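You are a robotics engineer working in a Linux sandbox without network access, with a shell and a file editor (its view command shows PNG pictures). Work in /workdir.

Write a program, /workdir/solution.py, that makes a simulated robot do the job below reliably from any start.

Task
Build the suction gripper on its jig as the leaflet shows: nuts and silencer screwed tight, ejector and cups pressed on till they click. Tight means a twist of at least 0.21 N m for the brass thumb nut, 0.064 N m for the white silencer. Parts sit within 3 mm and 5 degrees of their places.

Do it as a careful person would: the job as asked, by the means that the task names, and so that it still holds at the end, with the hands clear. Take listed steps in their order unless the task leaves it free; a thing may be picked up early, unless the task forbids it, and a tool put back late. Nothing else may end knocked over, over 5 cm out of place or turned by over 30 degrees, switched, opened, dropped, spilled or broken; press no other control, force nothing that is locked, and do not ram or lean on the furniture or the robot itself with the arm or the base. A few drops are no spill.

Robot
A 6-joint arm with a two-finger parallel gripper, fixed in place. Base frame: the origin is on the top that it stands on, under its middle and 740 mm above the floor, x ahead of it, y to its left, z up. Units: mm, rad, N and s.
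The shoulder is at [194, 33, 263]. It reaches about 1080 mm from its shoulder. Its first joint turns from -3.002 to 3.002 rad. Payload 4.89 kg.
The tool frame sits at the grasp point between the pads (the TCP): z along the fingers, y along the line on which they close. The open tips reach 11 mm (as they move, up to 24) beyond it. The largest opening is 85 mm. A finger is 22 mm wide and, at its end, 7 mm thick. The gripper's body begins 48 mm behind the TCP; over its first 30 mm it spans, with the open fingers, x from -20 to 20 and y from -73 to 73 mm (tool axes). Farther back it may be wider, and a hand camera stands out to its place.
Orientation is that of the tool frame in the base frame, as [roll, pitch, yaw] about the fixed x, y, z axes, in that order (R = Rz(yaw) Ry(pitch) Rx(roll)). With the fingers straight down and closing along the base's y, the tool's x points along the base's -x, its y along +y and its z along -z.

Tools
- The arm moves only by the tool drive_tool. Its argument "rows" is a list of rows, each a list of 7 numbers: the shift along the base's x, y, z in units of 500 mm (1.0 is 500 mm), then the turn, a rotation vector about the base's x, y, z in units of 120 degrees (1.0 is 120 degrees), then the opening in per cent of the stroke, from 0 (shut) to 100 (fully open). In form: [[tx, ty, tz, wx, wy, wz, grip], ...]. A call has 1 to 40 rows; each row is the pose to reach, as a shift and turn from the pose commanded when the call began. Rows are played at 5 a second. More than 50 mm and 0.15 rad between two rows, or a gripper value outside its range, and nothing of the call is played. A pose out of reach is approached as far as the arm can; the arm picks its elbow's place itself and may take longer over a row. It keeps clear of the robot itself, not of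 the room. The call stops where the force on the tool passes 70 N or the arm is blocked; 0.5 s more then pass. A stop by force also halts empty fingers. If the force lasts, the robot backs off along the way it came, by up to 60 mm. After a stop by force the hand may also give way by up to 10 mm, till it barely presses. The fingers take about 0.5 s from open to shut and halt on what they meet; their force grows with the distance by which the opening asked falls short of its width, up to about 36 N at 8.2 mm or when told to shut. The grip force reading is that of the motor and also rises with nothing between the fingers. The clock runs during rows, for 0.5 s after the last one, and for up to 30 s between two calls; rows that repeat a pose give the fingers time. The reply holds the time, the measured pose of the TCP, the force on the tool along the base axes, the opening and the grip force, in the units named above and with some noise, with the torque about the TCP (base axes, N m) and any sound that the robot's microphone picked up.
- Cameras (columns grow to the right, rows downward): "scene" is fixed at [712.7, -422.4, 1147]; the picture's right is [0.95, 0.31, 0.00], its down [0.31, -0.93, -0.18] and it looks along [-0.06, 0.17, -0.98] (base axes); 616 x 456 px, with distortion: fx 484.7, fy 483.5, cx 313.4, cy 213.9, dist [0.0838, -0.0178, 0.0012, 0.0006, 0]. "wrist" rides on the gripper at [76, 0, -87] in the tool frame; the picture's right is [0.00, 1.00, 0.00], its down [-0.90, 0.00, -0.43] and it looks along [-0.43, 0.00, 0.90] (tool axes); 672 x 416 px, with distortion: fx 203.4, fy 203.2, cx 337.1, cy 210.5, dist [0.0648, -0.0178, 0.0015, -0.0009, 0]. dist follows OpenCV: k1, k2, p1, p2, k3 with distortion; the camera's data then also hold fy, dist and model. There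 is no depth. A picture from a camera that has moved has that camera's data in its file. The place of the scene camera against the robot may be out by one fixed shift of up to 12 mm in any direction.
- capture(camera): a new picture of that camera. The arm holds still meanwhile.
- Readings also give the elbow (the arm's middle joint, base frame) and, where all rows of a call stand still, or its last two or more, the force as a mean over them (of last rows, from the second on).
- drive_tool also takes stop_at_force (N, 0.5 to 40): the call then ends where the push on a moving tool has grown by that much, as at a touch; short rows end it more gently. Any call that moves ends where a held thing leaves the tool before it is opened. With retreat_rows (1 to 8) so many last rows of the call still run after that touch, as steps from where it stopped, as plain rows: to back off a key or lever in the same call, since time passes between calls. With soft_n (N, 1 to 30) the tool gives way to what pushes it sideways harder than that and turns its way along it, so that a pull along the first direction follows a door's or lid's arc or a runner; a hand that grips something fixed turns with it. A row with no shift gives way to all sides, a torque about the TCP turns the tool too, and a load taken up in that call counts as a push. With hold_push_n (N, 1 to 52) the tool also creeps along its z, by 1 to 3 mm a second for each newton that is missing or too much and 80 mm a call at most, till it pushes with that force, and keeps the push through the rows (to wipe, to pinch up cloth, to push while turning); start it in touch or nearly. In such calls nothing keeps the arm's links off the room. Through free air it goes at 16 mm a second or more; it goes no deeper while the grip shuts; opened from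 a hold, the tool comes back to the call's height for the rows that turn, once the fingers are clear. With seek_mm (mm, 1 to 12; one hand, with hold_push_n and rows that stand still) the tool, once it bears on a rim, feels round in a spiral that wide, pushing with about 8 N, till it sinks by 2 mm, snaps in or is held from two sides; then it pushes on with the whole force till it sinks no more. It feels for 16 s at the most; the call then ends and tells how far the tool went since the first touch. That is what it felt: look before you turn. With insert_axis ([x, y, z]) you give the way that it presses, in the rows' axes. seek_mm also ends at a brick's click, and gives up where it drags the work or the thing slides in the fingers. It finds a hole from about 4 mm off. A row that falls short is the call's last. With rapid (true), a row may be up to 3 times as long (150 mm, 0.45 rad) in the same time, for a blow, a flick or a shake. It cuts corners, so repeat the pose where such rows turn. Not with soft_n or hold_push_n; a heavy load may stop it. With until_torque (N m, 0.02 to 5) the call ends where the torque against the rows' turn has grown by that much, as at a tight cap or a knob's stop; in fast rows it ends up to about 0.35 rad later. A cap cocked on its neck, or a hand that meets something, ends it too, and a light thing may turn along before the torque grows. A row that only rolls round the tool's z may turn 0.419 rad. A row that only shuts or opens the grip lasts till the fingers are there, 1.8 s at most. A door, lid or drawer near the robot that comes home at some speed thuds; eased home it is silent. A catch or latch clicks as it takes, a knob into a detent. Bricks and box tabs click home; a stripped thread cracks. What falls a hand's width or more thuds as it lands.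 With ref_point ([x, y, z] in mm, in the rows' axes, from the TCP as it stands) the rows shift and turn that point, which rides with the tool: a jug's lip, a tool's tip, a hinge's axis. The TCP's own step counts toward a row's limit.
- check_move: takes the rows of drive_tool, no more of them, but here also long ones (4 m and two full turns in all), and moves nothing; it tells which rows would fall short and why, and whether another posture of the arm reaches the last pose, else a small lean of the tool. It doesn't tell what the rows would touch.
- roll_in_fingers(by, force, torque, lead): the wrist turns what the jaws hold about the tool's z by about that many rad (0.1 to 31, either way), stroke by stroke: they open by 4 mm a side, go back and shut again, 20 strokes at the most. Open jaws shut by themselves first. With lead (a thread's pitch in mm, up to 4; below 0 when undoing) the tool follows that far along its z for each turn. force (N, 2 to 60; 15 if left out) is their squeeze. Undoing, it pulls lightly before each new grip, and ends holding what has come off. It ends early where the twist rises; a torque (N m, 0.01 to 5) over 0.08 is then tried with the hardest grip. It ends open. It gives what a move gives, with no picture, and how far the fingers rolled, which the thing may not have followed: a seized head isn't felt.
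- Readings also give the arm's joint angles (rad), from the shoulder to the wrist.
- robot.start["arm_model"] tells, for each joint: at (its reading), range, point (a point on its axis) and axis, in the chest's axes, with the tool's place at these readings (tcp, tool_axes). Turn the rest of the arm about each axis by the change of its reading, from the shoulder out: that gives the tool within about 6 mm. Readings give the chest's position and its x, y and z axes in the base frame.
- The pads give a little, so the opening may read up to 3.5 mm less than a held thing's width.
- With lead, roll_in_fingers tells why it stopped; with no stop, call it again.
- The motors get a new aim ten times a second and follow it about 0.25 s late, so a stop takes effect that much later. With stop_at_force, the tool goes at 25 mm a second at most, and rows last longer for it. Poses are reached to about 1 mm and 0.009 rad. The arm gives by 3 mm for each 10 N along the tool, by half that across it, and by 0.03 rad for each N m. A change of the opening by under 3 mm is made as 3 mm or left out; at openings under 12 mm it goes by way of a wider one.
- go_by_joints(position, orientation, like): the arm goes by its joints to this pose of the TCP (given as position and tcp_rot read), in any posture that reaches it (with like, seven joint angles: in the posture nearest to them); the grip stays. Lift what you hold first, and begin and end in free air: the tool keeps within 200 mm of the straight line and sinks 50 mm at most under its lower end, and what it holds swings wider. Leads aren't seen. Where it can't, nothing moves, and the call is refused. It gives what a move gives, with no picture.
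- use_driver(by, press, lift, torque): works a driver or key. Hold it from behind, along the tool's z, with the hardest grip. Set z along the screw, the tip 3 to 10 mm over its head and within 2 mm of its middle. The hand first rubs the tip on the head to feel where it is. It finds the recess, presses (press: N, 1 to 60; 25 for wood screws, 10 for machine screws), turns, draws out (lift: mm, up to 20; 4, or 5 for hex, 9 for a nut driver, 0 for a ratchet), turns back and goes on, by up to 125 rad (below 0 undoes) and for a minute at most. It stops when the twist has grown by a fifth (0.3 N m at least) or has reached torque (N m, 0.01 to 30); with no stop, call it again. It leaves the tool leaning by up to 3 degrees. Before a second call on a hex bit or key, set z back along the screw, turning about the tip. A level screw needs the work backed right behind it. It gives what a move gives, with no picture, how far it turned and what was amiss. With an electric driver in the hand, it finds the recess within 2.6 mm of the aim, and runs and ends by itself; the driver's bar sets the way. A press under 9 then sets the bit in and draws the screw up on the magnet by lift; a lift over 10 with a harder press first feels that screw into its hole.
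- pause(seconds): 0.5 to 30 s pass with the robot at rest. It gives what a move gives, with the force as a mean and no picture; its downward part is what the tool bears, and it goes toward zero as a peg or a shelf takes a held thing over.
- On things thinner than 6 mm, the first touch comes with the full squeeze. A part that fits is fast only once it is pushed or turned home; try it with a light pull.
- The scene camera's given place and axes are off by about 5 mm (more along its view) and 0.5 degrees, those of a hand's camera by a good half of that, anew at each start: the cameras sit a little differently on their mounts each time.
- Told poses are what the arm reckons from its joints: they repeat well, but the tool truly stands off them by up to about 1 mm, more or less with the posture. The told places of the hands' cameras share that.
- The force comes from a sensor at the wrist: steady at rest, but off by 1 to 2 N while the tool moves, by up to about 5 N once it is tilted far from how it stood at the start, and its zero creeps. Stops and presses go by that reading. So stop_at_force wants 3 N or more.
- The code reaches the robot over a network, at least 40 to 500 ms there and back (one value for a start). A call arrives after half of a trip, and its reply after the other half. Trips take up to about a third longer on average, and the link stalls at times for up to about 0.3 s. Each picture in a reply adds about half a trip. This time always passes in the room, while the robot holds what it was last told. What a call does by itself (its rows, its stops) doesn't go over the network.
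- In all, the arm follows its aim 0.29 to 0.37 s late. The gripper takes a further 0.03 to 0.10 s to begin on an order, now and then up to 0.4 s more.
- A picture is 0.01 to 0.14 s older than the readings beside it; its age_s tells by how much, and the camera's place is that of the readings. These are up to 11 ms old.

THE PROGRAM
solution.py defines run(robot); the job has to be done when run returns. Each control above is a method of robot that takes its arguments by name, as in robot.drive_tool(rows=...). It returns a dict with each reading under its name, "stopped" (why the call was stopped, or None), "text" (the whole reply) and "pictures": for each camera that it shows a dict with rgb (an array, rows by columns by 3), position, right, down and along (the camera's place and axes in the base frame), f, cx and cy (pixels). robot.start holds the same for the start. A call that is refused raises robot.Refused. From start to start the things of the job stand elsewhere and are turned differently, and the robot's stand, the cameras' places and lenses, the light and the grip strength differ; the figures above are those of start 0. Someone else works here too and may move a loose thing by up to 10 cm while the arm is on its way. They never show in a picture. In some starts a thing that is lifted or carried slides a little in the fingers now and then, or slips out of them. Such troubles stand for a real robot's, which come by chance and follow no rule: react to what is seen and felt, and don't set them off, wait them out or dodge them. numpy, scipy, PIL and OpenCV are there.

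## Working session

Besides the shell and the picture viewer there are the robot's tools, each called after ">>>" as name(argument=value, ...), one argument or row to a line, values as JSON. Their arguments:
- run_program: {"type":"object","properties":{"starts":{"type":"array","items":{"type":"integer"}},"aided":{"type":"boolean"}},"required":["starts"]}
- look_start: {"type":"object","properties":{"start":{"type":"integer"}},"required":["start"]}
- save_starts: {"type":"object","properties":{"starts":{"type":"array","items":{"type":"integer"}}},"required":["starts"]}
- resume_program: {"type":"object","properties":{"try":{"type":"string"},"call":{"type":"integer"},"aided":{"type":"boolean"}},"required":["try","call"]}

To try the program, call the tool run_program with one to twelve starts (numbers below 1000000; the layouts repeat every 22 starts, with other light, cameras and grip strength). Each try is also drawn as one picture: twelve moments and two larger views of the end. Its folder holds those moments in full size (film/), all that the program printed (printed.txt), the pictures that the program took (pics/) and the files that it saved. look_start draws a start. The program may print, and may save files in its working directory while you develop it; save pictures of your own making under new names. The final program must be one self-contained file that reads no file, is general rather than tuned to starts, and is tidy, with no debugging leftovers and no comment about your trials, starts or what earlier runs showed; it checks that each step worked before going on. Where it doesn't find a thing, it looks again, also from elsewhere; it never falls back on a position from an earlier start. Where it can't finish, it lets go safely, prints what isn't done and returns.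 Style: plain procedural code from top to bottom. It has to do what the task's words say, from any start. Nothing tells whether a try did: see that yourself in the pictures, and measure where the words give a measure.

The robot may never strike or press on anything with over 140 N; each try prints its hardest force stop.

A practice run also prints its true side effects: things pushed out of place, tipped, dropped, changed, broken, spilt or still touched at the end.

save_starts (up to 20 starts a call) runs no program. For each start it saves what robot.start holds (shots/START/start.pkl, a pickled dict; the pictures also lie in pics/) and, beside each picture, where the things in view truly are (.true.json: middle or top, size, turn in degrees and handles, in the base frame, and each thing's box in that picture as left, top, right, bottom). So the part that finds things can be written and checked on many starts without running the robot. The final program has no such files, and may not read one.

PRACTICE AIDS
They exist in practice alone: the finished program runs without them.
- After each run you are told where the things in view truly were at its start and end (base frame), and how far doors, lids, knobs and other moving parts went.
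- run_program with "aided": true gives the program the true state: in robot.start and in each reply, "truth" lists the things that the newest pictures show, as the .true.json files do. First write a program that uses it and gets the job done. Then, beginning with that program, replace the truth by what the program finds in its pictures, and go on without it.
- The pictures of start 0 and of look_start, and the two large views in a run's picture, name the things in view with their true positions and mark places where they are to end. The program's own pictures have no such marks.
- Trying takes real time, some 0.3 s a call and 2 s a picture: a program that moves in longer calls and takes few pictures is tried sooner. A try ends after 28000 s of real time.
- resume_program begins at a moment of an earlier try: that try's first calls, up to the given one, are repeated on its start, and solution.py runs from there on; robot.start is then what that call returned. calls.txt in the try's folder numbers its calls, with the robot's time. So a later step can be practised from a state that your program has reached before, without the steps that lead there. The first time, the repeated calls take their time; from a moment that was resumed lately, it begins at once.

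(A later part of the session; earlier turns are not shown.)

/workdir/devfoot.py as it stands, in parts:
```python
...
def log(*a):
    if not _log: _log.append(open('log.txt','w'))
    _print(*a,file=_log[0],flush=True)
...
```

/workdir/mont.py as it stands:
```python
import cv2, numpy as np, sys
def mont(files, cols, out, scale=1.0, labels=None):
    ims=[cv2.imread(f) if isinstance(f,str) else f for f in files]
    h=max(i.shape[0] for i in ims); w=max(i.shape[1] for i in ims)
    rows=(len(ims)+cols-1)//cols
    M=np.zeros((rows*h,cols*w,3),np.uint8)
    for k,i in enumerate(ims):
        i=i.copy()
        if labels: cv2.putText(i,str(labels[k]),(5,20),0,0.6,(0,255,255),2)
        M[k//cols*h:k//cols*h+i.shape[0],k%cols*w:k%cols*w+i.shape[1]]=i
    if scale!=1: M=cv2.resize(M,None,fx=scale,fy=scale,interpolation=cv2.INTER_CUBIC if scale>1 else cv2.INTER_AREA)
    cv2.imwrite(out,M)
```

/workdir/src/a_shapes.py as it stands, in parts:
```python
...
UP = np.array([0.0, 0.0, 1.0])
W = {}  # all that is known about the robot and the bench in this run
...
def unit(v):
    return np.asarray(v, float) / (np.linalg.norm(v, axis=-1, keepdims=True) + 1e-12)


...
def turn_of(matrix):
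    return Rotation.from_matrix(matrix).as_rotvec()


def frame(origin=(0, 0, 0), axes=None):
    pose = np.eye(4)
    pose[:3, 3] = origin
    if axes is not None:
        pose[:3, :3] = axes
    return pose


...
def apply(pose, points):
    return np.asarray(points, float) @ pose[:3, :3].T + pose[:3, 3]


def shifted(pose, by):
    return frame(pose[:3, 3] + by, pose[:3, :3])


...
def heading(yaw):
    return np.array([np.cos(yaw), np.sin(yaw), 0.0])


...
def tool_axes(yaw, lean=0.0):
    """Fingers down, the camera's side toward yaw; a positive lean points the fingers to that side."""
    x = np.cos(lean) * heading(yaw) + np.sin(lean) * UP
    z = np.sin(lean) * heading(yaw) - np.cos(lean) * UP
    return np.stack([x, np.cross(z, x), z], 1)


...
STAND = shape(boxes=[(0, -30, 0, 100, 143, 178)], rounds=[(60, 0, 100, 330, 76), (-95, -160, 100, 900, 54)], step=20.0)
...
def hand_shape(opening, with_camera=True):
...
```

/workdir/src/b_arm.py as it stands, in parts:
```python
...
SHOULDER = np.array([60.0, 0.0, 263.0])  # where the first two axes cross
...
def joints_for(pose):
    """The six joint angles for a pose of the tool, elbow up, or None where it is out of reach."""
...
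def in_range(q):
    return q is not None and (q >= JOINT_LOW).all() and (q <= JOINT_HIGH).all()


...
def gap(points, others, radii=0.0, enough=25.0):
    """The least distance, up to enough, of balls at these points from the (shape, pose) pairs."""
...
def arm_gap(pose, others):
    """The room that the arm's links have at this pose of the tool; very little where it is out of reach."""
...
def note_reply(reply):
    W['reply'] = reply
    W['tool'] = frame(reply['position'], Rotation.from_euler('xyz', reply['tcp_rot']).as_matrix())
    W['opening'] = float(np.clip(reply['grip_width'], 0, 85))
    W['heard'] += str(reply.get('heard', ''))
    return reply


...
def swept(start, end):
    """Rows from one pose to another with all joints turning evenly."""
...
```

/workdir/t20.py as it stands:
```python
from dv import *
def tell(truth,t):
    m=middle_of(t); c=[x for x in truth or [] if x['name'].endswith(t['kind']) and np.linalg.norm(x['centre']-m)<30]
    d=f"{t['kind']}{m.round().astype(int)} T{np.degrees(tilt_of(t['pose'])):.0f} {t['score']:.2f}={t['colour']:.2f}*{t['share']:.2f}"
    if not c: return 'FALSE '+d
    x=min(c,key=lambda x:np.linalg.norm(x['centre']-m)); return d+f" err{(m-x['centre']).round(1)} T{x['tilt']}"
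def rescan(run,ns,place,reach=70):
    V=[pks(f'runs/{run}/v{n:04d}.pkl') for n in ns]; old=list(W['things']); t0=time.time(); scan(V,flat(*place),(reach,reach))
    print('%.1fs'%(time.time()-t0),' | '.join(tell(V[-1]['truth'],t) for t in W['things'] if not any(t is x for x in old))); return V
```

```bash
cd /workdir && cat devfoot.py mk.sh sm.sh mkck.py x10.py x9.py mall.sh ed.py; cat mock.py
```

```text
# ================= dev harness
import pickle, time, traceback, os
np.set_printoptions(suppress=True, precision=2, linewidth=200)
def pp(T): return f"{T[:3,3].round(1)} y{np.degrees(yaw_of(T)):.1f} ax{T[:3,2].round(2)}"
_print=print; _log=[]
def log(*a):
    if not _log: _log.append(open('log.txt','w'))
    _print(*a,file=_log[0],flush=True)
def print(*a): log('!!',*a); _print(*a)
class Spy:
    def __init__(s, robot, n=0): s.r=robot; s.n=n; s.start=robot.start; s.Refused=robot.Refused; s.truth=robot.start.get('truth'); s.clock=0
    def __getattr__(s, name):
        def call(**kw):
            r=getattr(s.r,name)(**kw); s.n+=1; s.clock=r.get('clock',s.clock)
            if name=='capture':
                s.truth=r.get('truth')
                P=dict(r['pictures'][kw['camera']]); P['tcp']=W['tool'][:3,3]; P['R']=W['tool'][:3,:3]; P['w']=W['opening']; P['truth']=s.truth; P['camera']=kw['camera']
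                P['rgb']=cv2.imencode('.png',np.asarray(P['rgb'],np.uint8))[1]
                P['state']={k:v for k,v in W.items() if k in('jig','board','leaflet','eye','things','held','in_hand','tone','mount')}
                pickle.dump(P,open(f'v{s.n:04d}.pkl','wb'))
                log(f'      #{s.n} capture')
            elif 'position' in r:
                o={k:v for k,v in kw.items() if k!='rows'}
                extra=[l.replace('the force on the tool changed by as much as was asked','FORCE').split('; the commanded pose')[0][:300] for l in r['text'].split('\n') if l.split(':')[0] not in('clock','position','tcp_rot','force','torque','grip_width','finger_force','joint angles','elbow','chest position','chest axes','truth','mean force',"joints allow a turn about the tool's z of")]
                log(f"      #{s.n} {name[:5]} {len(kw.get('rows',[]))} {list(o.values()) or ''} t{r['clock']} p{r['position']} F{r['force']} w{r['grip_width']}/{r['finger_force']}",*extra)
            return r
        return call
def tell(kind,pose):
    m=apply(pose,SHAPES[kind]['middle']); c=[t for t in W['robot'].truth or [] if t['name'].endswith(kind) and np.linalg.norm(t['centre']-m)<40]
    if not c: return ''
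    t=min(c,key=lambda t:np.linalg.norm(t['centre']-m)); return f"err{(m-t['centre']).round(1)} T{t['tilt']}"
def desc(t): return f"{t['kind']}{middle_of(t).round().astype(int)} T{np.degrees(tilt_of(t['pose'])):.0f} {t['score']:.2f}={t['colour']:.2f}*{t['share']:.2f} {tell(t['kind'],t['pose'])}"
def wrap(name,before=None,after=None):
    f=globals()[name]
    def g(*a,**k):
        b=before and before(*a,**k)
        if isinstance(b,str): log(b)
        r=f(*a,**k)
        if after: log(after(r,b,*a,**k))
        return r
    globals()[name]=g
def _ck(step,*a):
    if step.__name__ in('mount','lay_out'):
        S={k:v for k,v in W.items() if k!='robot'}; S['_n']=W['robot'].n; pickle.dump(S,open(f"ck_{W['robot'].n}.pkl",'wb'))
    return f"== {step.__name__} {a[0] if a and isinstance(a[0],str) else ''} call {W['robot'].n} t{W['robot'].clock} real {time.time()-_t0:.0f}"
_t0=time.time()
wrap('until_done',_ck)
wrap('scan',lambda v,c,r:list(W['things']),lambda r,b,*a:'  scan: '+' | '.join(desc(t) for t in W['things'] if not any(t is x for x in b)))
wrap('calibrate',None,lambda r,b,v:f"  calibrate {r} {pp(W['jig'])} eye {W['eye'][:3,3]} {turn_of(W['eye'][:3,:3])*100}")
wrap('fit_leaflet',lambda v:W['leaflet'],lambda r,b,v:f"  leaflet {r} {pp(b)} -> {pp(W['leaflet'])}")
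wrap('pick',lambda t,tool,w,o:f"  pick {desc(t)} tool {pp(tool)} open {o:.0f}",lambda r,b,t,*a:f"  picked w{W['opening']} in_hand {pp(W['in_hand'])}")
wrap('measure_in_hand',lambda v:W['in_hand'],lambda r,b,v:f"  in_hand moved {(W['in_hand'][:3,3]-b[:3,3]).round(1)} {np.degrees(turn_of(W['in_hand'][:3,:3]@b[:3,:3].T)).round(1)} {tell(W['held']['kind'],W['tool']@W['in_hand'])}")
wrap('feel_in',lambda k,seat:(W['robot'].n,log('  feel',k,pp(seat))),lambda r,b,k,seat:f"  in after {W['robot'].n-b[0]} calls at {(W['tool'][:3,3]-seat[:3,3]).round(1)}")
wrap('screw',None,lambda r,b,k:f"  screwed {r:.1f}")
wrap('colour_at',None,lambda r,b,k,p,*a:f"  colour {k} {r:.2f} {pp(p)} {tell(k,p)}")
wrap('let_go',lambda:f"  let go {W['held']['kind']} {pp(W['tool']@W['in_hand'])} tool ax {W['tool'][:3,2]}")
_run=run
def run(robot):
    try: _run(Spy(robot))
    except BaseException: log(traceback.format_exc()); raise
    log('real',time.time()-_t0)
def restore(robot, ck):
    S=pickle.loads(ck); n=S.pop('_n'); W.clear(); W.update(S); W.setdefault('misses',[]); W['robot']=Spy(robot,n); note_reply(robot.start)
#!/bin/bash
# dev build: src + dev harness + experiment
cd /workdir; (for f in src/[a-z]_*.py; do cat $f; echo; echo; done; cat devfoot.py; cat "$@") > solution.py
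#!/bin/bash
# short summary of a run's log
grep -v "^      #" runs/$1/log.txt | grep -v "^  colour\|^  picked\|^  feel" | sed 's/ tool \[.*ax/ tool ax/; s/  */ /g' | cut -c1-${2:-170}
import sys
print('CK=',repr(open(f'runs/{sys.argv[1]}/ck_{sys.argv[2]}.pkl','rb').read()))
def run(robot):
    restore(robot,CK); W['aim']=W['tool']; W['grip']=42
    try:
        W['things']=[t for t in W['things'] if not t['placed'] or 1]
        travel(frame((250,-400,300),tool_axes(-1.0)),42)
        thing=loose('ejector')[0]; cands=[]
        def ch(options,extra):
            for c,g in sorted(options,key=lambda o:o[0]):
                if g[2]==g[1]+12 or g[2]==g[1]+6:
                    e=extra(g)
                    if e<np.inf: cands.append((c+e,g))
        old=globals()['cheapest']; globals()['cheapest']=ch; best_grip(thing,False); globals()['cheapest']=old
        log(len(cands)); seen=set()
        for c,(tool,w,o) in sorted(cands,key=lambda o:o[0]):
            key=(*tool[:3,2].round(2),*tool[:3,1].round(1),*(tool[:3,3]/8).round())
            if key in seen: continue
            seen.add(key)
            rows=[]; P=swept(W['aim'],shifted(tool,100*UP)); P=P[::-1][::3][::-1]+[shifted(tool,50*UP),tool]
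            for p in P: rows.append([*(p[:3,3]-W['aim'][:3,3])/500,*turn_of(p[:3,:3]@W['aim'][:3,:3].T)/np.radians(120),o/.85])
            r=robot.check_move(rows=np.array(rows).tolist())
            hp=apply(tool,hand_shape(o)['points']); q=joints_for(tool); _,cc,rr=arm_at(q)
            log(round(c,1),w,o,pp(tool),'x',tool[:3,0],q,'hs %.0f ha %.0f'%(gap(hp,[(STAND,np.eye(4))],enough=200.),(np.linalg.norm(hp[:,None]-cc[:35],axis=2)-rr[:35]).min()),len(rows),r['text'][:230].replace('\n',' '),[k for k in r if k!='text'] if len(seen)==1 else '')
            if len(seen)>30: break
    except BaseException: log(traceback.format_exc())
def run(robot):
    restore(robot,CK); W['aim']=W['tool']; W['grip']=0
    def st(tag): log(tag,pp(W['tool']),W['reply']['force'],W['reply']['torque'],W['opening'],W['reply']['joint angles'][-1],W['heard'])
    def pull():
        z=W['aim']; r=lift(4,1,stop_at_force=4); st('pull %s'%bool(r)); lift(-6,1,stop_at_force=3.5); st('down')
    try:
        st('start'); log(W['reply']['text'])
        for i in range(2):
            drive([W['aim']@flat(0,0,0,0.14*k) for k in range(1,10)],hold_push_n=4); st('turned'); W['aim']=W['tool']
            pull()
        for i in range(2):
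            roll(6,lead=1.25,torque=0.4); st('rolled')
    except BaseException: log(traceback.format_exc())
#!/bin/bash
# mock on all layouts
(OMP_NUM_THREADS=1 python3 mock.py 0 2 4 6 8 10 12 14 16 18 20 > mock_a.txt 2>&1 &) ; OMP_NUM_THREADS=1 python3 mock.py 1 3 5 7 9 11 13 15 17 19 21 > mock_b.txt 2>&1
while pgrep -f "mock.py 0 2" >/dev/null; do sleep 2; done
cat mock_a.txt mock_b.txt | sort -n | cut -c1-${1:-600}
def sub(f,a,b,n=1):
    f='/workdir/'+f; s=open(f).read(); assert s.count(a)>=1,(f,a); s=s.replace(a,b) if n==0 else s.replace(a,b,n); open(f,'w').write(s)
def between(f,a,b,new):
    f='/workdir/'+f; s=open(f).read(); i=s.index(a); j=s.index(b,i) if b else len(s); open(f,'w').write(s[:i]+new+s[j:])
from dv import *
import dv, os
G=dv.__dict__
JIGS={0:(600,-110),1:(500,-360),2:(650,-10),3:(500,-260),4:(550,-310),5:(550,-60),6:(537.4,99,45),7:(600,-160),8:(500,-260),9:(500,-360),10:(600,-60),11:(500,-360),12:(450,-310),13:(650,-110),14:(500,-360),15:(360.6,417.2,45),16:(450,-310),17:(550,-160),18:(550,-60),19:(608.1,169.7,45),20:(537.7,28,45),21:(600,40)}
rng=np.random.default_rng(int(os.environ.get("SEED",0)))
class R:
    Refused=ZeroDivisionError
    def __init__(s,n):
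        s.start=pickle.load(open(f'/workdir/shots/{n}/start.pkl','rb')); s.T=frame(s.start['position'],Rotation.from_euler('xyz',s.start['tcp_rot']).as_matrix()); s.aim=s.T
        s.m=inverse(s.T)@make_view(s.start['pictures']['wrist'])['told']
        j=JIGS[n]; s.jig=flat(j[0],j[1],0,np.radians(j[2]) if len(j)>2 else 0); s.board=s.jig@flat(305,-40.5); s.leaf=true_leaflet(n)
        if s.leaf is None: s.leaf=s.jig@flat(20,200)
        W.clear(); W.update(jig=s.jig,board=s.board); s.things=true_things(n); s.held=None; s.w=85.; s.calls=0; s.pics=0; s.rows=0; s.ev=[]; s.F=0; s.hit=set(); s.leafheld=None
        if os.environ.get('FLIP'):
            for kind in os.environ['FLIP'].split(','):
                t=[t for t in s.things if t['kind']==kind][0]; t['pose']=resting(kind,middle_of(t),t['pose'][:3,:3]@turn((np.pi/(2 if kind in('rail','spine') else 1),0,0)))
    def reply(s,stopped=None,**k):
        s.calls+=1
        return dict(position=s.T[:3,3].round(1).tolist(),tcp_rot=Rotation.from_matrix(s.T[:3,:3]).as_euler('xyz').round(3).tolist(),text='',stopped=stopped,grip_width=s.w,finger_force=30. if s.held or s.leafheld is not None else 0.,force=[0,0,0],**k)
    def stop_height(s,p,force):
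        k=s.held['kind']; sp=s.jig@flat(0,0,40)
        goals={'spine':[(0,0,0)],'rail':[(95*a,0,16) for a in BOTH],'nut':[(95*a,0,30) for a in BOTH],'ejector':[(0,0,16)],'silencer':[(0,0,34)],'sleeve':[(95*a,80*b,30) for a in BOTH for b in BOTH],'cup':[(95*a,80*b,52) for a in BOTH for b in BOTH]}[k]
        for g in apply(sp,goals):
            d=np.linalg.norm(g[:2]-p[:2,3])
            if d<6 and p[2,3]>g[2]-3 and tilt_of(p)<.1: return g[2]+(FITS[k][0] if d>0.8 and p[2,3]>g[2]+FITS[k][0]-1.6 or d>2 else 0 if force>20 else FITS[k][0]-FITS[k][1])
        return resting(k,apply(p,SHAPES[k]['middle']),p[:3,:3])[2,3]
    def drive_tool(s,rows,stop_at_force=None,**kw):
        assert 1<=len(rows)<=40; base=s.aim; prev=base; stopped=None; k={}
        for r in rows:
            s.rows+=1
            T=frame(base[:3,3]+500*np.array(r[:3]),turn(np.radians(120)*np.array(r[3:6]))@base[:3,:3]); d=inverse(prev)@T
            assert np.linalg.norm(d[:3,3])<=50 and np.linalg.norm(turn_of(d[:3,:3]))<=.15,(d,len(rows)); prev=T
            q=joints_for(T)
            if q is None or (q<(-2.96,-.6,.035,-1.15,0,-3.05)).any() or (q>(2.96,1.95,2.86,4.76,2.96,3.05)).any(): s.hit.add('range')
            else:
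                _,c,rad=arm_at(q)
                if gap(c,[(LEAFLET,s.leaf@LEAFLET_LEAN)],rad)<0: s.hit.add('arm-leaflet')
            if s.held:
                p=T@s.ih; h=s.stop_height(p,stop_at_force or 0) if T[2,3]<s.T[2,3]-.01 else -99
                if p[2,3]<h:
                    T=shifted(T,(h-p[2,3])*UP); stopped='force'
                    if (stop_at_force or 0)>20: k['heard']='snap'
                s.held['pose']=T@s.ih
            if s.leafheld is not None:
                s.leaf=T@s.leafheld
                if s.leaf[2,3]<-.5: T=shifted(T,-s.leaf[2,3]*UP); s.leaf=T@s.leafheld; stopped='force'
            s.T=s.aim=T; want=r[6]*.85
            if s.leafheld is not None:
                if want>10: s.leafheld=None; s.w=want; s.ev.append('leaflet->%s'%(inverse(s.jig)@s.leaf)[:2,3].round())
            elif s.held:
                if want>s.w+3: s.release(); s.w=want
            elif want<s.w-8 and (want==0 or abs(want-31)<.01) and len(rows)==3:
                t=min(s.things,key=lambda t:np.linalg.norm(middle_of(t)-apply(T,(0,0,15))))
                if T[2,3]>200: s.leafheld=inverse(T)@s.leaf; s.w=3.; continue
                s.held=t; s.ih=squared(t['kind'],inverse(T)@t['pose']); s.w=np.ptp(apply(s.ih,SHAPES[t['kind']]['points'])[:,1])-1 if t['kind'] in ROUND or abs(s.ih[1,2])<.5 else 2*GRIPS[t['kind']][1]
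                if t['kind']=='cup': s.w=26
                s.note=f"{t['kind']}({np.linalg.norm(middle_of(t)[:2]-(60,0)):.0f} T{np.degrees(tilt_of(t['pose'])):.0f} L{np.degrees(angle_between(T[:3,2],-UP)):.0f}"
            else: s.w=want
            if T[2,3]<200 and gap(apply(T,hand_shape(round(s.w))['points']),[(JIG,s.jig),(LEAFLET,s.leaf@LEAFLET_LEAN)]+[(SHAPES[t['kind']],t['pose']) for t in s.things if t is not s.held])<-1: s.hit.add(f'hand@{s.calls}')
            if stopped: break
        return s.reply(stopped,**k)
    def release(s):
        t=s.held; s.held=None; tl=tilt_of(t['pose'])
        if t['pose'][2,3]<35:
            s.ev.append(s.note+f"->T{np.degrees(tl):.0f} L{np.degrees(angle_between(s.T[:3,2],-UP)):.0f})")
            if 0.5<tl<2.1 and t['kind'] in ROUND:
                a=t['pose'][:3,2]; t['pose']=resting(t['kind'],middle_of(t),turn(swing(UP,a)*(0.94 if t['kind']=='cup' else 0.8 if t['kind']=='nut' and tl<1.28 else np.pi/2)/tl))
        else: t['fixed']=True
    def roll_in_fingers(s,by,lead,torque):
        if s.held: t=s.held; t['pose']=shifted(t['pose'],(FITS[t['kind']][1]-FITS[t['kind']][0])*UP); s.T=s.aim=shifted(s.T,(FITS[t['kind']][1]-FITS[t['kind']][0])*UP); s.release(); s.w+=10
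        return s.reply('the twist at the wrist rose to the torque asked for',**{'fingers rolled':19.})
    def capture(s,camera):
        s.pics+=1; a=s.T@s.m
        return {'pictures':{camera:dict(s.start['pictures'][camera],**(dict(position=a[:3,3],right=a[:3,0],down=a[:3,1],along=a[:3,2]) if camera=='wrist' else {}))}}
def near(kind,pose):
    c=[t for t in rb.things if t['kind']==kind and np.linalg.norm(middle_of(t)-apply(pose,SHAPES[kind]['middle']))<9]; return c[0] if c else None
def m_fit(form,pose,views,freedom,others=(),spreads=0,axes=0):
    if form is BOARD: return rb.board,.7
    if form is LEAFLET: return rb.leaf@LEAFLET_LEAN,.7
    k=[k for k in SHAPES if SHAPES[k] is form][0]; t=near(k,pose)
    if not t: return pose,0.
    return shifted(pose,middle_of(t)-apply(pose,form['middle'])+np.r_[rng.normal(0,.4,2),0]),.7
def m_scan(views,centre,reach):
    within=lambda t:(np.abs(apply(inverse(centre),middle_of(t))[:2])<reach).all()
    W['things']=[t for t in W['things'] if t['placed'] or t is W['held'] or not within(t)]+[dict(kind=t['kind'],pose=t['pose'],score=rng.uniform(.5,.7),placed=False) for t in rb.things if within(t) and not t.get('fixed') and t is not rb.held]
def m_layers(view):
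    im=np.ones(view['image'].shape[:2],np.float32); P=project(view,apply(rb.jig,list(product((560,760),(230,430),(0,90)))))
    cv2.fillConvexPoly(im,cv2.convexHull(np.int32(P[P[:,0]>-90])),0); return {'bench':im}
G.update(fit=m_fit,scan=m_scan,colour_at=lambda k,p,v,o:0.7*bool(near(k,p)),find_jig=lambda v:(rb.jig,1),search=lambda *a:(rb.jig,1),find_board=lambda v:(rb.board,1),find_leaflet=lambda v:(rb.leaf,1),calibrate=lambda v:True,note_bench_tone=lambda v:0,layers=m_layers)
if __name__=='__main__':
  for n in map(int,sys.argv[1:]):
    rb=R(n); t=time.time(); G['print']=lambda *a:rb.ev.append('['+' '.join(map(str,a)).replace('Trying again: ','')+']'); run(rb)
    print(n,'%.0fs'%(time.time()-t),rb.calls,rb.pics,rb.rows,rb.hit or '',*rb.ev,flush=True)
```

```bash
cd /workdir && cat runs/031_start84/log.txt | cut -c1-260; echo; grep -h -B3 "left the fingers" runs/*/log.txt | cut -c1-230 | tail -80
```

```text
start [454.8 -60.2 105.4] y165.1 ax[-0.  0. -1.] [-1.4, -1.4, -3.0] [0.15, -0.13, 0.03] 30.0 -0.234 
clock: 897.1
position: [454.8, -60.2, 105.4]
tcp_rot: [3.14, -0.002, 2.882]
force: [-1.4, -1.4, -3.0]
torque: [0.15, -0.13, 0.03]
grip_width: 30.0
finger_force: 33.6
joint angles: [-0.494, 0.169, 0.0, 2.423, 2.59, 1.569, -0.234]
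elbow: [127.0, -28.0, 681.8]
joints allow a turn about the tool's z of: [3.142, -2.793]
chest position: [0.0, 0.0, 263.2]
chest axes: [[1.0, 0.0, 0.0], [0.0, 1.0, 0.0], [0.0, 0.0, 1.0]]
stopped in row 9: the force on the tool changed by as much as was asked; the commanded pose now lies on the row's line, as far along as the tool got
      #267 drive 9 [4] t899.6 p[454.5, -60.4, 105.1] F[-2.0, 0.3, 2.8] w30.0/33.8
turned [454.5 -60.4 105.1] y92.9 ax[ 0.  0. -1.] [-2.0, 0.3, 2.8] [0.01, -0.08, 0.04] 30.0 1.026 
      #268 drive 4 [4] t901.2 p[454.4, -60.3, 105.1] F[-1.0, 0.3, -0.2] w30.0/33.7 stopped in row 4: FORCE
pull True [454.4 -60.3 105.1] y92.9 ax[ 0.  0. -1.] [-1.0, 0.3, -0.2] [0.03, -0.12, -0.02] 30.0 1.025 
      #269 drive 6 [3.5] t902.4 p[454.4, -60.3, 105.1] F[-0.8, 0.1, 0.0] w30.0/33.7 stopped in row 3: FORCE
down [454.4 -60.3 105.1] y92.9 ax[ 0.  0. -1.] [-0.8, 0.1, 0.0] [0.03, -0.12, 0.0] 30.0 1.025 
      #270 drive 9 [4] t905.1 p[454.4, -60.0, 104.9] F[-1.4, 0.6, 3.0] w30.0/33.8
turned [454.4 -60.  104.9] y20.9 ax[ 0.  0. -1.] [-1.4, 0.6, 3.0] [-0.01, -0.09, 0.03] 30.0 2.281 
      #271 drive 4 [4] t906.7 p[454.4, -60.0, 105.0] F[-0.8, 0.5, -0.4] w30.0/33.2 stopped in row 4: FORCE
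pull True [454.4 -60.  105. ] y20.9 ax[ 0.  0. -1.] [-0.8, 0.5, -0.4] [-0.02, -0.11, -0.03] 30.0 2.283 
      #272 drive 6 [3.5] t907.8 p[454.4, -60.0, 104.9] F[-0.7, 0.3, -0.1] w30.0/33.5 stopped in row 3: FORCE
down [454.4 -60.  104.9] y20.9 ax[ 0.  0. -1.] [-0.7, 0.3, -0.1] [0.0, -0.1, -0.02] 30.0 2.283 
      #273 roll_ 0 [6, 1.25, 0.4] t935.9 p[454.1, -60.0, 103.5] F[-0.5, -0.4, 0.4] w44.8/0.0 fingers rolled: 6.004 strokes: 3
rolled [454.1 -60.  103.5] y36.8 ax[ 0.01 -0.   -1.  ] [-0.5, -0.4, 0.4] [0.07, -0.07, 0.0] 44.8 2.004 
      #274 roll_ 0 [6, 1.25, 0.4] t963.3 p[454.6, -59.5, 102.1] F[-0.5, 0.0, -0.2] w44.8/0.1 fingers rolled: 6.004 strokes: 3
rolled [454.6 -59.5 102.1] y53.5 ax[ 0.01 -0.01 -1.  ] [-0.5, 0.0, -0.2] [0.03, -0.06, -0.01] 44.8 1.719 

      #493 drive 4 [6] t1202.3 p[894.6, -157.3, 35.7] F[-0.3, 0.4, 0.1] w52.5/0.1
      #494 drive 3  t1204.1 p[894.6, -157.3, 35.7] F[-0.4, 0.4, 0.3] w34.0/4.6 stopped in row 3: the held thing left the tool
      #495 drive 3  t1205.3 p[894.4, -157.3, 85.5] F[-0.6, 0.1, 0.2] w32.3/0.1 stopped in row 3: the held thing left the tool
!! Trying again: the cup has left the fingers.
--
      #134 drive 4 [6] t284.4 p[419.2, -401.7, 37.6] F[0.2, -0.4, 0.1] w42.1/0.0
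      #135 drive 3  t286.1 p[419.2, -401.8, 38.0] F[0.1, -0.5, 0.3] w27.7/38.4
      #136 drive 3  t287.6 p[419.2, -401.8, 88.0] F[0.5, -0.7, -0.9] w27.7/1.7
!! Trying again: the nut has left the fingers.
--
      #634 drive 4 [6] t1257.9 p[258.9, -362.0, 26.0] F[-0.4, -0.7, 0.9] w42.1/0.0
      #635 drive 3  t1259.6 p[258.9, -361.9, 26.1] F[-0.4, -0.3, 1.1] w29.2/38.7
      #636 drive 3  t1261.3 p[259.1, -361.2, 76.0] F[-0.3, -0.8, 0.0] w0.0/29.2 stopped in row 3: the held thing left the tool
!! Trying again: the nut has left the fingers.
--
      #777 drive 4 [6] t1980.2 p[775.8, -200.9, 34.4] F[-1.1, 1.8, 2.9] w52.4/0.0
      #778 drive 3  t1982.3 p[775.9, -200.7, 35.2] F[-1.7, 1.9, 5.6] w30.8/3.2
      #779 drive 3  t1983.9 p[775.9, -200.6, 84.2] F[-1.2, 1.7, 2.2] w30.4/2.1
!! Trying again: the cup has left the fingers.
--
  File "solution.py", line 379, in move
    return drive(straight(W['aim'], goal, step), **options)
  File "solution.py", line 366, in drive
    raise Trouble(f"the {W['held']['kind']} has left the fingers")
<run_path>.Trouble: the cup has left the fingers
--
      #258 drive 28 [3.5] t559.3 p[744.7, -9.1, 88.0] F[-0.1, 0.7, -1.9] w30.1/33.7 stopped in row 27: FORCE
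      #259 drive 3 [10] t560.8 p[744.8, -9.2, 88.0] F[0.2, 0.6, -1.6] w30.1/33.6 stopped in row 3: FORCE
      #260 drive 28 [3.5] t563.5 p[745.0, -10.3, 108.8] F[0.0, 0.6, 0.2] w0.0/27.0 stopped in row 11: the held thing left the tool
!! Trying again: the rail has left the fingers.
--
      #51 drive 4 [6] t108.0 p[722.1, -152.7, 39.6] F[0.1, 0.1, 0.3] w33.2/0.0
      #52 drive 3  t109.5 p[722.2, -152.7, 39.6] F[0.1, 0.1, 0.5] w20.3/37.7
      #53 drive 3  t111.0 p[722.1, -152.5, 89.1] F[0.2, 0.3, -0.9] w0.0/29.1 stopped in row 3: the held thing left the tool
!! Trying again: the sleeve has left the fingers.
--
      #201 drive 3  t409.7 p[379.9, -266.7, 75.7] F[0.3, 0.3, -0.8] w16.7/3.5 stopped in row 3: the held thing left the tool
  picked w16.7 in_hand [-0.2 -0.  25.7] y0.0 ax[-0.01  0.   -1.  ]
      #202 drive 10  t412.5 p[649.7, -108.8, 105.7] F[0.0, 0.4, -0.5] w0.0/29.4
!! Trying again: the spine has left the fingers.
--
      #564 drive 1  t1400.7 p[572.4, 332.6, 67.3] F[0.9, -0.6, -0.4] w36.8/34.7
      #565 drive 1  t1401.6 p[572.4, 332.6, 67.1] F[1.3, -0.2, -0.1] w36.8/35.5
      #566 drive 1  t1402.6 p[573.8, 334.0, 67.8] F[0.8, -0.6, -0.2] w0.0/27.8 stopped in row 1: the held thing left the tool
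!! Trying again: the cup has left the fingers.
```

```bash
cd /workdir && ls runs | tr '\n' ' '; echo; grep -h "^!!" runs/030*/log.txt | sort | uniq -c | sort -rn | cut -c1-220; cat dv.py; cat bench.py
```

```text
003_start4 004_start4 005_start4 006_start11 007_start11 008_start11 009_start11 010_start11 011_start11 012_start11 013_start11 014_start11 015_start11 016_start11 017_start11 018_start11 019_start11 020_start11 021_start11 022_start0 022_start1 022_start12 022_start15 022_start18 022_start20 022_start24 022_start32 022_start35 022_start36 022_start7 022_start9 023_start0 023_start12 023_start18 023_start20 023_start23 023_start36 023_start7 023_start9 024_start11 025_start11 026_start45 026_start51 026_start57 027_start11 028_start11 029_start11 030_start66 030_start68 030_start73 030_start76 030_start78 030_start79 030_start80 030_start81 030_start84 030_start86 031_start84 032_start78 
     14 !! Trying again: the arm was stopped on its way: out of reach.
     10 !! Trying again: no loose silencer is to be found.
      9 !! Trying again: the rail does not go in.
      8 !! Trying again: the hand does not get to the nut's place.
      6 !! The gripper is built.
      2 !! Trying again: the cup did not click.
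      1 !! Trying again: there is no room to move the nut.
      1 !! Trying again: the spine has left the fingers.
      1 !! Trying again: the spine does not go in.
      1 !! Trying again: the sleeve has left the fingers.
      1 !! Trying again: the rail has left the fingers.
      1 !! Trying again: the nut does not screw in.
      1 !! Trying again: the nut does not go in.
      1 !! Trying again: the leaflet is not where it was.
      1 !! Trying again: the fingers met something above the cup.
      1 !! Trying again: the fingers did not close on the nut.
      1 !! Trying again: the cup has left the fingers.
      1 !! Not fitted: 2 x rail, 2 x nut, 1 x ejector, 1 x silencer, 4 x sleeve, 4 x cup.
      1 !! Not fitted: 1 x silencer, 4 x sleeve, 4 x cup.
      1 !! Not fitted: 1 x nut, 1 x ejector, 1 x silencer, 4 x sleeve, 4 x cup.
      1 !! Not fitted: 1 x ejector, 1 x silencer, 4 x sleeve, 4 x cup.
      1 !! Giving up: the rail does not go in.
      1 !! Giving up: the hand does not get to the nut's place.
      1 !! Giving up: the arm was stopped on its way: out of reach.
      1 !! Giving up: no loose silencer is to be found.
import pickle, json, glob, sys, time
from mont import mont
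for _f in sorted(glob.glob('/workdir/src/[a-y]_*.py')): exec(compile(open(_f).read(),_f,'exec'),globals())
W['eye']=np.eye(4)
np.set_printoptions(suppress=True,precision=2,linewidth=170)
def pk(f):
    P=pickle.load(open(f,'rb')); return make_view(P,frame(P['tcp'],P['R']),P['w'])
def overlay(view,items,others=(),zoom=3,box=None,pad=15):
    E=[seen_edges(f,p,view,others)[1] for f,p in items]; A=np.concatenate(E+[np.zeros((0,2))])
    if box is None:
        if len(A)==0: return np.zeros((50,50,3),np.uint8)
        box=np.r_[np.maximum(A.min(0)-pad,0),A.max(0)+pad].astype(int)
    im=view['image'][box[1]:box[3],box[0]:box[2],::-1].clip(0,255).astype(np.uint8)
    if zoom>20: zoom=zoom/max(im.shape[:2])
    im=cv2.resize(im,None,fx=zoom,fy=zoom,interpolation=cv2.INTER_CUBIC)
    for k,e in enumerate(E):
      for u in e: cv2.circle(im,tuple(np.round(((u-box[:2]+.5)*zoom-.5)*8).astype(int)),6,[(0,255,0),(255,0,255),(0,255,255)][k%3],-1,cv2.LINE_AA,3)
    return im
def pp(T): return f"{T[:3,3].round(2)} yaw {np.degrees(yaw_of(T)):.2f} ax {T[:3,2].round(3)}"
def pks(f):
    P=pickle.load(open(f,'rb')); W.update(P['state'])
    if P['rgb'].ndim<3: P['rgb']=cv2.imdecode(P['rgb'],1)
    v=make_view(P,frame(P['tcp'],P['R']),P['w']) if P['camera']=='wrist' else make_view(P); v['truth']=P['truth']; v['raw']=np.asarray(P['rgb']); return v
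def crop(v,point,half=45,zoom=4):
    u=np.round(project(v,np.array(point,float))).astype(int); im=cv2.copyMakeBorder(v['raw'][...,::-1].copy(),200,200,200,200,0)
    return cv2.resize(im[u[1]+200-half:u[1]+200+half,u[0]+200-half:u[0]+200+half],None,fx=zoom,fy=zoom,interpolation=cv2.INTER_CUBIC)
import kin
def true_things(s):
    out=[]
    for t in kin.truth(s%22):
        k=t['name'].split()[-1]; c=np.array(t['centre'],float); yaw=np.radians(t['yaw'])
        if k not in SHAPES: continue
        if t['tilt']<5: pose=flat(c[0],c[1],t['foot_top_z'][0],yaw+(np.pi/2 if k=='rail' else 0))
        else: pose=frame(c,turn(swing(UP,heading(yaw+np.pi))*t['tilt']/90))@frame(-SHAPES[k]['middle'])
        out.append({'kind':k,'pose':pose,'tilt':t['tilt'],'c':c})
    return out
def true_leaflet(s):
    L=[t for t in kin.truth(s%22) if t['name']=='leaflet']
    return flat(*L[0]['centre'][:2],0,np.radians(L[0]['yaw']))@flat(0,-96) if L else None
from t20 import *
import re,os
def cases(run):
    L=open(f'runs/{run}/log.txt').read().split('\n'); caps=[]; out=[]
    for l in L:
        m=re.match(r'\s+#(\d+) capture',l)
        if m: caps.append(int(m[1]))
        elif l.startswith('  scan'):
            if len(caps)==2: out.append(tuple(caps))
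            caps=[]
        elif not l.startswith('      #'): caps=[]
    return out
def one(run,ns):
    V=[pks(f'runs/{run}/v{n:04d}.pkl') for n in ns]
    A=np.zeros((3,3)); b=np.zeros(3)
    for v in V:
        c=camera(v); d=c[:3,2]; M=np.eye(3)-np.outer(d,d); A+=M; b+=M@c[:3,3]
    place=np.linalg.solve(A,b)
    T=[x for x in V[-1]['truth'] or [] if x['name'].split()[-1] in SHAPES and np.linalg.norm(np.array(x['centre'])[:2]-place[:2])<40 and x['centre'][2]<55]
    if not T or np.linalg.norm(camera(V[0])[:3,3]-place)>270: return None
    x=min(T,key=lambda x:np.linalg.norm(x['centre']-place)); kind=x['name'].split()[-1]
    W['things']=[t for t in W['things'] if t['placed'] or np.linalg.norm(middle_of(t)[:2]-place[:2])>70]
    t0=time.time(); scan(V,flat(*place[:2]),(70,70)); dt=time.time()-t0
    F=[t for t in loose(kind) if np.linalg.norm(middle_of(t)-x['centre'])<30]
    if not F: return f"{run} {ns} {kind} T{x['tilt']} MISSING",True,dt
    t=max(F,key=lambda t:t['score']); e=np.linalg.norm(middle_of(t)-x['centre']); dT=np.degrees(tilt_of(t['pose']))-x['tilt']
    return f"{run} {ns} {kind} T{x['tilt']} err {e:.1f} dT {dT:.0f} {t['score']:.2f}={t['colour']:.2f}*{t['share']:.2f}",e>2.2 or abs(dT)>8 or t['score']<.33,dt
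if __name__=='__main__':
    n=bad=0; tt=0
    for run in sys.argv[1:]:
        for ns in cases(run):
            r=one(run,ns)
            if r:
                n+=1; bad+=r[1]; tt+=r[2]
                if r[1] or os.environ.get('ALL'): print(r[0],flush=True)
    print(n,'cases',bad,'bad',round(tt),'s')
```

```bash
cd /workdir && grep -n -B4 -A3 "out of reach" runs/030_start76/log.txt | cut -c1-330 | head -60; grep -n -B5 -A1 -m3 "out of reach" runs/030_start78/log.txt | cut -c1-330 | head -50
```

```text
48-      #43 drive 1  t105.1 p[441.4, -159.4, 94.0] F[0.2, 0.0, 0.0] w85.3/0.0
49-      #44 capture
50-  scan: sleeve[ 444 -163   10] T90 0.63=0.92*0.52 err[ 0.2 -0.5  0.2] T90 | spine[ 387 -219   19] T0 0.34=0.54*0.37 err[36.4  2.3 -0.6] T0
51-  pick sleeve[ 444 -163   10] T90 0.63=0.92*0.52 err[ 0.2 -0.5  0.2] T90 tool [ 426.4 -163.8   29. ] y178.5 ax[ 0.56 -0.02 -0.83] open 27
52:      #45 drive 11  t122.7 p[426.5, -164.2, 93.2] F[-1.2, -1.3, 0.2] w27.2/0.0 out of reach, approached as far as the arm can: row 11 (row 11: the arm would meet the robot's body; short by 14.0 mm and 0.017 rad)
53:!! Trying again: the arm was stopped on its way: out of reach.
54-      #46 drive 3  t124.3 p[426.5, -164.2, 93.2] F[-1.2, -1.7, 0.0] w27.2/0.2
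55:      #47 drive 18  t130.6 p[426.5, -164.2, 94.1] F[-1.1, -1.3, -0.1] w85.3/0.1 out of reach, approached as far as the arm can: row 1 (row 1: the arm would meet the robot's body; short by 6.0 mm and 0.0 rad)
56:!! Trying again: the arm was stopped on its way: out of reach.
57-      #48 drive 3  t132.2 p[426.5, -164.2, 94.1] F[-1.1, -1.4, -0.3] w85.3/0.0
58:      #49 drive 18  t137.9 p[426.5, -164.2, 94.1] F[-1.2, -1.3, -0.3] w85.3/0.1 out of reach, approached as far as the arm can: row 1 (row 1: the arm would meet the robot's body; short by 6.0 mm and 0.0 rad)
59:!! Trying again: the arm was stopped on its way: out of reach.
60-      #50 drive 3  t139.5 p[426.5, -164.2, 94.1] F[-1.2, -1.2, 0.0] w85.3/0.0
61:      #51 drive 18  t144.9 p[426.5, -164.2, 94.1] F[-1.4, -1.1, -0.4] w85.3/0.1 out of reach, approached as far as the arm can: row 1 (row 1: the arm would meet the robot's body; short by 6.0 mm and 0.0 rad)
62:!! Trying again: the arm was stopped on its way: out of reach.
63-      #52 drive 3  t146.6 p[426.5, -164.2, 94.1] F[-1.3, -0.9, -0.4] w85.3/0.1
64-      #53 drive 7  t154.4 p[438.6, -163.6, 94.1] F[0.1, -0.2, -0.4] w85.3/0.1
65-      #54 drive 1  t155.6 p[438.6, -163.6, 93.9] F[0.1, -0.2, -0.1] w85.3/0.1
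399-      #313 drive 6  t987.4 p[66.2, -270.0, 85.3] F[-1.1, 1.1, -2.0] w85.2/0.0
400-      #314 drive 1  t988.4 p[66.3, -270.1, 85.4] F[-1.3, 1.4, -2.2] w85.2/0.0
401-      #315 capture
402-  scan: ejector[  37 -239   13] T0 0.85=0.90*0.71 err[-0.7 -0.7  0.2] T0
403-  pick ejector[  37 -239   13] T0 0.85=0.90*0.71 err[-0.7 -0.7  0.2] T0 tool [  61.7 -257.4   26.6] y142.6 ax[-0.57  0.44 -0.7 ] open 42
404:      #316 drive 4  t993.2 p[64.4, -264.4, 81.7] F[-1.0, 1.4, -2.8] w42.0/0.0 out of reach, approached as far as the arm can: row 2 (row 2: the arm would meet the robot's body; short by 3.0 mm and 0.035 rad)
405:!! Trying again: the arm was stopped on its way: out of reach.
406-      #317 drive 3  t994.6 p[64.4, -264.3, 81.6] F[-1.1, 0.7, -2.4] w42.0/0.0
--
411-      #322 drive 6  t1005.0 p[73.6, -275.0, 80.7] F[-1.0, 0.9, -2.1] w85.2/0.0
412-      #323 drive 1  t1006.0 p[73.7, -274.9, 80.2] F[-1.2, 1.4, -1.8] w85.2/0.0
413-      #324 capture
414-  scan: ejector[  37 -239   13] T0 0.85=0.90*0.72 err[-0.5 -0.8  0.3] T0
415-  pick ejector[  37 -239   13] T0 0.85=0.90*0.72 err[-0.5 -0.8  0.3] T0 tool [  61.8 -257.6   26.7] y-37.5 ax[-0.57  0.44 -0.7 ] open 42
416:      #325 drive 4  t1011.3 p[67.0, -264.7, 77.6] F[-0.6, 0.7, -3.0] w42.4/0.2 out of reach, approached as far as the arm can: row 3 (row 3: the arm would meet the robot's body; short by 9.0 mm and 0.105 rad)
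417-!! Trying again: the arm was stopped on its way: out of reach.
```

```bash
cd /workdir && ./sm.sh 030_start66 220 | grep -n -A14 "== mount silencer" | head -40; ./sm.sh 030_start84 200 | grep -A40 "== mount nut" | head -60
```

```text
62:== mount silencer call 310 t925.3 real 1283
63- scan: sleeve[789 -69 19] T0 0.71=0.81*0.73 err[ 0.2 0.2 -0.2] T0 | silencer[858 -7 10] T88 0.22=0.38*0.46 err[ 0.7 0.4 -1.2] T90
64- scan: sleeve[789 -69 19] T0 0.73=0.82*0.74 err[ 0.2 0.1 -0.3] T0 | silencer[857 -6 11] T90 0.22=0.36*0.44 err[ 0.4 0.7 -0.3] T90
65- scan: sleeve[789 -69 19] T0 0.73=0.85*0.72 err[ 0.3 0. -0.3] T0 | silencer[858 -6 11] T90 0.20=0.32*0.45 err[ 0.8 0.7 -0.2] T90
66- scan: sleeve[927 131 11] T0 0.83=0.88*0.83 err[-0.5 0.5 -0. ] T0 | cup[ 831 -143 25] T0 0.72=0.81*0.75 err[ 0.7 0.3 -0.4] T0 | sleeve[789 -69 19] T0 0.68=0.79*0.72 err[ 0.5 0.1 -0.1] T0 | cup[934 46 17] T0 0.67=0.77*0.7
67- scan: sleeve[789 -69 19] T0 0.72=0.84*0.69 err[ 0.3 0. -0.3] T0 | silencer[858 -6 10] T89 0.20=0.32*0.54 err[ 1.2 0.7 -1.3] T90
68- scan: sleeve[789 -69 19] T0 0.73=0.85*0.70 err[ 0.3 0. -0.4] T0 | silencer[858 -6 10] T89 0.18=0.32*0.46 err[ 0.9 0.6 -1.1] T90
69- scan: sleeve[789 -69 19] T0 0.73=0.85*0.70 err[ 0.3 0. -0.4] T0 | silencer[858 -7 10] T87 0.19=0.33*0.48 err[ 0.8 0.3 -0.7] T90
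70- scan: sleeve[927 131 11] T0 0.80=0.89*0.76 err[-0.7 0.4 -0.1] T0 | cup[934 46 17] T0 0.75=0.82*0.79 err[ 0.2 0.8 -0.5] T0 | sleeve[790 -69 19] T0 0.71=0.80*0.74 err[ 0.5 0.2 -0.1] T0 | cup[ 831 -143 25] T0 0.63=0.72*0.7
71- scan: silencer[857 -6 11] T93 0.20=0.32*0.52 err[ 0.2 1.2 -0.3] T90
72- scan: sleeve[789 -69 19] T0 0.77=0.83*0.80 err[ 0.2 0.2 -0.2] T0 | silencer[857 -6 11] T90 0.20=0.32*0.46 err[ 0.4 0.8 -0.3] T90
73- scan: sleeve[789 -69 19] T0 0.76=0.85*0.75 err[ 0.2 0.2 -0.3] T0 | silencer[857 -6 11] T90 0.20=0.32*0.45 err[ 0.4 0.8 -0.3] T90
74- scan: sleeve[927 132 11] T0 0.82=0.87*0.82 err[-0.7 0.6 -0.1] T0 | cup[ 831 -143 25] T0 0.73=0.81*0.76 err[ 0.6 0.3 -0.4] T0 | sleeve[789 -69 19] T0 0.66=0.79*0.68 err[ 0.3 0.1 -0.1] T0 | cup[934 46 17] T0 0.66=0.77*0.6
75- scan: sleeve[927 132 11] T0 0.77=0.90*0.69 err[-0.9 1. -0.4] T0 | sleeve[ 875 -283 11] T0 0.76=0.92*0.67 err[ 0.7 0.5 -0.2] T0 | cup[934 46 16] T0 0.68=0.82*0.66 err[-0.1 1.3 -0.6] T0 | sleeve[ 904 -221 19] T0 0.65=0.79
76- scan: sleeve[789 -69 19] T0 0.73=0.78*0.83 err[0.4 0.1 0.1] T0 | silencer[858 -6 11] T90 0.21=0.31*0.51 err[ 0.7 0.6 -0.1] T90
== mount nut call 239 t545.8 real 1082
 scan: sleeve[ 772 -264 11] T0 0.79=0.90*0.72 err[ 0.1 0.8 -0.2] T0 | nut[ 721 -268 8] T0 0.77=0.87*0.74 err[ 0.8 0.6 -0.1] T0
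 pick nut[ 721 -268 8] T0 0.77=0.87*0.74 err[ 0.8 0.6 -0.1] T0 tool ax[-0. 0. -1.] open 42
 in_hand moved [-0.4 -0.1 0. ] [-0. 0. 0.] err[ 0.6 0.6 -0.5] T0
 in after 3 calls at [ 0.2 -0. 7. ]
 screwed 7.6
== mount nut call 266 t750.7 real 1273
 scan: nut[812 107 8] T0 0.80=0.89*0.76 err[-0.4 0.2 -0.1] T0 | cup[749 82 16] T0 0.79=0.88*0.76 err[-0. -0.3 -0.6] T0 | sleeve[759 150 11] T0 0.76=0.91*0.68 err[-0.8 0.1 -0.3] T0
 pick nut[812 107 8] T0 0.80=0.89*0.76 err[-0.4 0.2 -0.1] T0 tool ax[ 0. 0. -1.] open 42
 in_hand moved [-0.9 -0. -0. ] [-0. 0. 0.] err[ 0.3 0.3 -0.4] T2
!! Trying again: the nut does not go in.
 in_hand moved [ 0.5 -0.1 1.4] [-0. 1.9 0. ] err[ 0.1 0.8 -0.3] T2
 let go nut [ 551.2 -239.5 -0.8] y-30.6 ax[-0. -0. 1.] tool ax [ 0.01 0.04 -1. ]
 scan: nut[ 551 -240 8] T0 0.78=0.88*0.75 err[ 0.3 -0.4 -0.1] T0
 pick nut[ 551 -240 8] T0 0.78=0.88*0.75 err[ 0.3 -0.4 -0.1] T0 tool ax[-0. -0. -1.] open 42
 in_hand moved [-0.3 0. -0. ] [ 0. -0. 0.] err[ 0. 0.3 -0.5] T1
 in after 3 calls at [0.2 0.2 7.3]
!! Trying again: the nut does not screw in.
!! Trying again: the hand does not get to the nut's place.
!! Trying again: the hand does not get to the nut's place.
!! Trying again: the hand does not get to the nut's place.
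!! Trying again: the hand does not get to the nut's place.
!! Trying again: the hand does not get to the nut's place.
!! Trying again: the hand does not get to the nut's place.
!! Trying again: the hand does not get to the nut's place.
!! Trying again: the hand does not get to the nut's place.
!! Giving up: the hand does not get to the nut's place.
!! Not fitted: 1 x nut, 1 x ejector, 1 x silencer, 4 x sleeve, 4 x cup.
real 1473.4620752334595
```

```bash
cd /workdir && cat > x11.py <<'EOF'
def run(robot):
    W.update(robot=robot, eye=np.eye(4), things=[], spots=[], misses=[], held=None, grip=85.0, width=0.0, heard='')
    note_reply(robot.start); W['aim']=W['tool']
    rng=np.random.default_rng(1); D=[]
    try:
        while len(D)<700:
            r=rng.uniform(230,520); a=rng.uniform(-1.9,1.3); z=rng.uniform(15,200) if rng.random()<.4 else rng.uniform(15,40)
            ax=tool_axes(rng.uniform(-np.pi,np.pi),rng.uniform(-1.1,1.1)*(rng.random()<.8))
            tool=frame(SHOULDER*(1,1,0)+r*heading(a)+z*UP,ax); o=float(rng.choice([30,42,85]))
            q=joints_for(tool)
            if not in_range(q) or not in_range(joints_for(shifted(tool,100*UP))): continue
            hp=apply(tool,hand_shape(o)['points']); hs=gap(hp,[(STAND,np.eye(4))],enough=200.)
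            if hs<1 or arm_gap(tool,[])<4 or hp[:,2].min()<1: continue
            if hs>60 and q[2]<2.5 and abs(q[4]-np.pi/2)<.7 and rng.random()<.9: continue
            P=swept(W['aim'],shifted(tool,100*UP)); P=P[::-1][::1+len(P)//20][::-1]+[shifted(tool,50*UP),tool]
            rows=[]; last=np.zeros(3)
            for p in P:
                s=turn_of(p[:3,:3]@W['aim'][:3,:3].T); s=min((s,s-2*np.pi*unit(s),s+2*np.pi*unit(s)),key=lambda v:np.linalg.norm(v-last)); last=s
                rows.append([*(p[:3,3]-W['aim'][:3,3])/500,*s/np.radians(120),o/.85])
            t0=time.time()
            try: t=robot.check_move(rows=np.array(rows).tolist())['text']
            except robot.Refused as e: t='REFUSED '+str(e)
            D.append((tool,o,P,t)); log(len(P),'%.1f'%np.linalg.norm(last),'%.1fs'%(time.time()-t0),t[:250])
            if len(D)%50==0: pickle.dump(D,open('cm.pkl','wb'))
    except BaseException: log(traceback.format_exc())
EOF
./mk.sh x11.py
```

```text
(no output)
```

>>> run_program(
  starts=[0],
  aided=true,
)

```text
start 0: the program ran to its end; ended at 78 s after 700 calls; force stops 0; side effects: none; picture: runs/033_start0/film.png
truly, at the start (base frame, mm): gripper spine middle [269.0, -267.0, 20.0], turned 6.0 degrees; black cup rail middle [411.0, -86.0, 23.0], turned 155.0 degrees; yellow buffer sleeve middle [903.0, -221.0, 19.0], turned 70.0 degrees; yellow buffer sleeve middle [1065.0, -18.0, 11.0], turned 21.0 degrees; black cup rail middle [311.0, -90.0, 23.0], turned 4.0 degrees; yellow buffer sleeve middle [789.0, -69.0, 19.0], turned -149.0 degrees; yellow buffer sleeve middle [874.0, -284.0, 11.0], turned 61.0 degrees; brass thumb nut middle [706.0, 6.0, 10.0], turned -165.0 degrees; blue suction cup middle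 [528.0, 35.0, 17.0], turned 173.0 degrees; blue suction cup middle [934.0, 45.0, 17.0], turned 80.0 degrees; brass thumb nut middle [814.0, 26.0, 8.0], turned 91.0 degrees; blue suction cup middle [830.0, -143.0, 25.0], turned 153.0 degrees; blue suction cup middle [688.0, -287.0, 17.0], turned 25.0 degrees; red vacuum ejector middle [197.0, -116.0, 13.0], turned 25.0 degrees; white silencer middle [857.0, -7.0, 11.0], turned 122.0 degrees
truly, at the end (base frame, mm): gripper spine middle [269.0, -267.0, 20.0], turned 6.0 degrees; black cup rail middle [411.0, -86.0, 23.0], turned 155.0 degrees; yellow buffer sleeve middle [903.0, -221.0, 19.0], turned 70.0 degrees; yellow buffer sleeve middle [1065.0, -18.0, 11.0], turned 21.0 degrees; black cup rail middle [311.0, -90.0, 23.0], turned 4.0 degrees; yellow buffer sleeve middle [789.0, -69.0, 19.0], turned -149.0 degrees; yellow buffer sleeve middle [874.0, -284.0, 11.0], turned 61.0 degrees; brass thumb nut middle [706.0, 6.0, 10.0], turned -165.0 degrees; blue suction cup middle [528.0, 35.0, 17.0], turned 173.0 degrees; blue suction cup middle [934.0, 45.0, 17.0], turned 80.0 degrees; brass thumb nut middle [814.0, 26.0, 8.0], turned 91.0 degrees; blue suction cup middle [830.0, -143.0, 25.0], turned 153.0 degrees; blue suction cup middle [688.0, -287.0, 17.0], turned 25.0 degrees; red vacuum ejector middle [197.0, -116.0, 13.0], turned 25.0 degrees; white silencer middle [857.0, -7.0, 11.0], turned 122.0 degrees
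```

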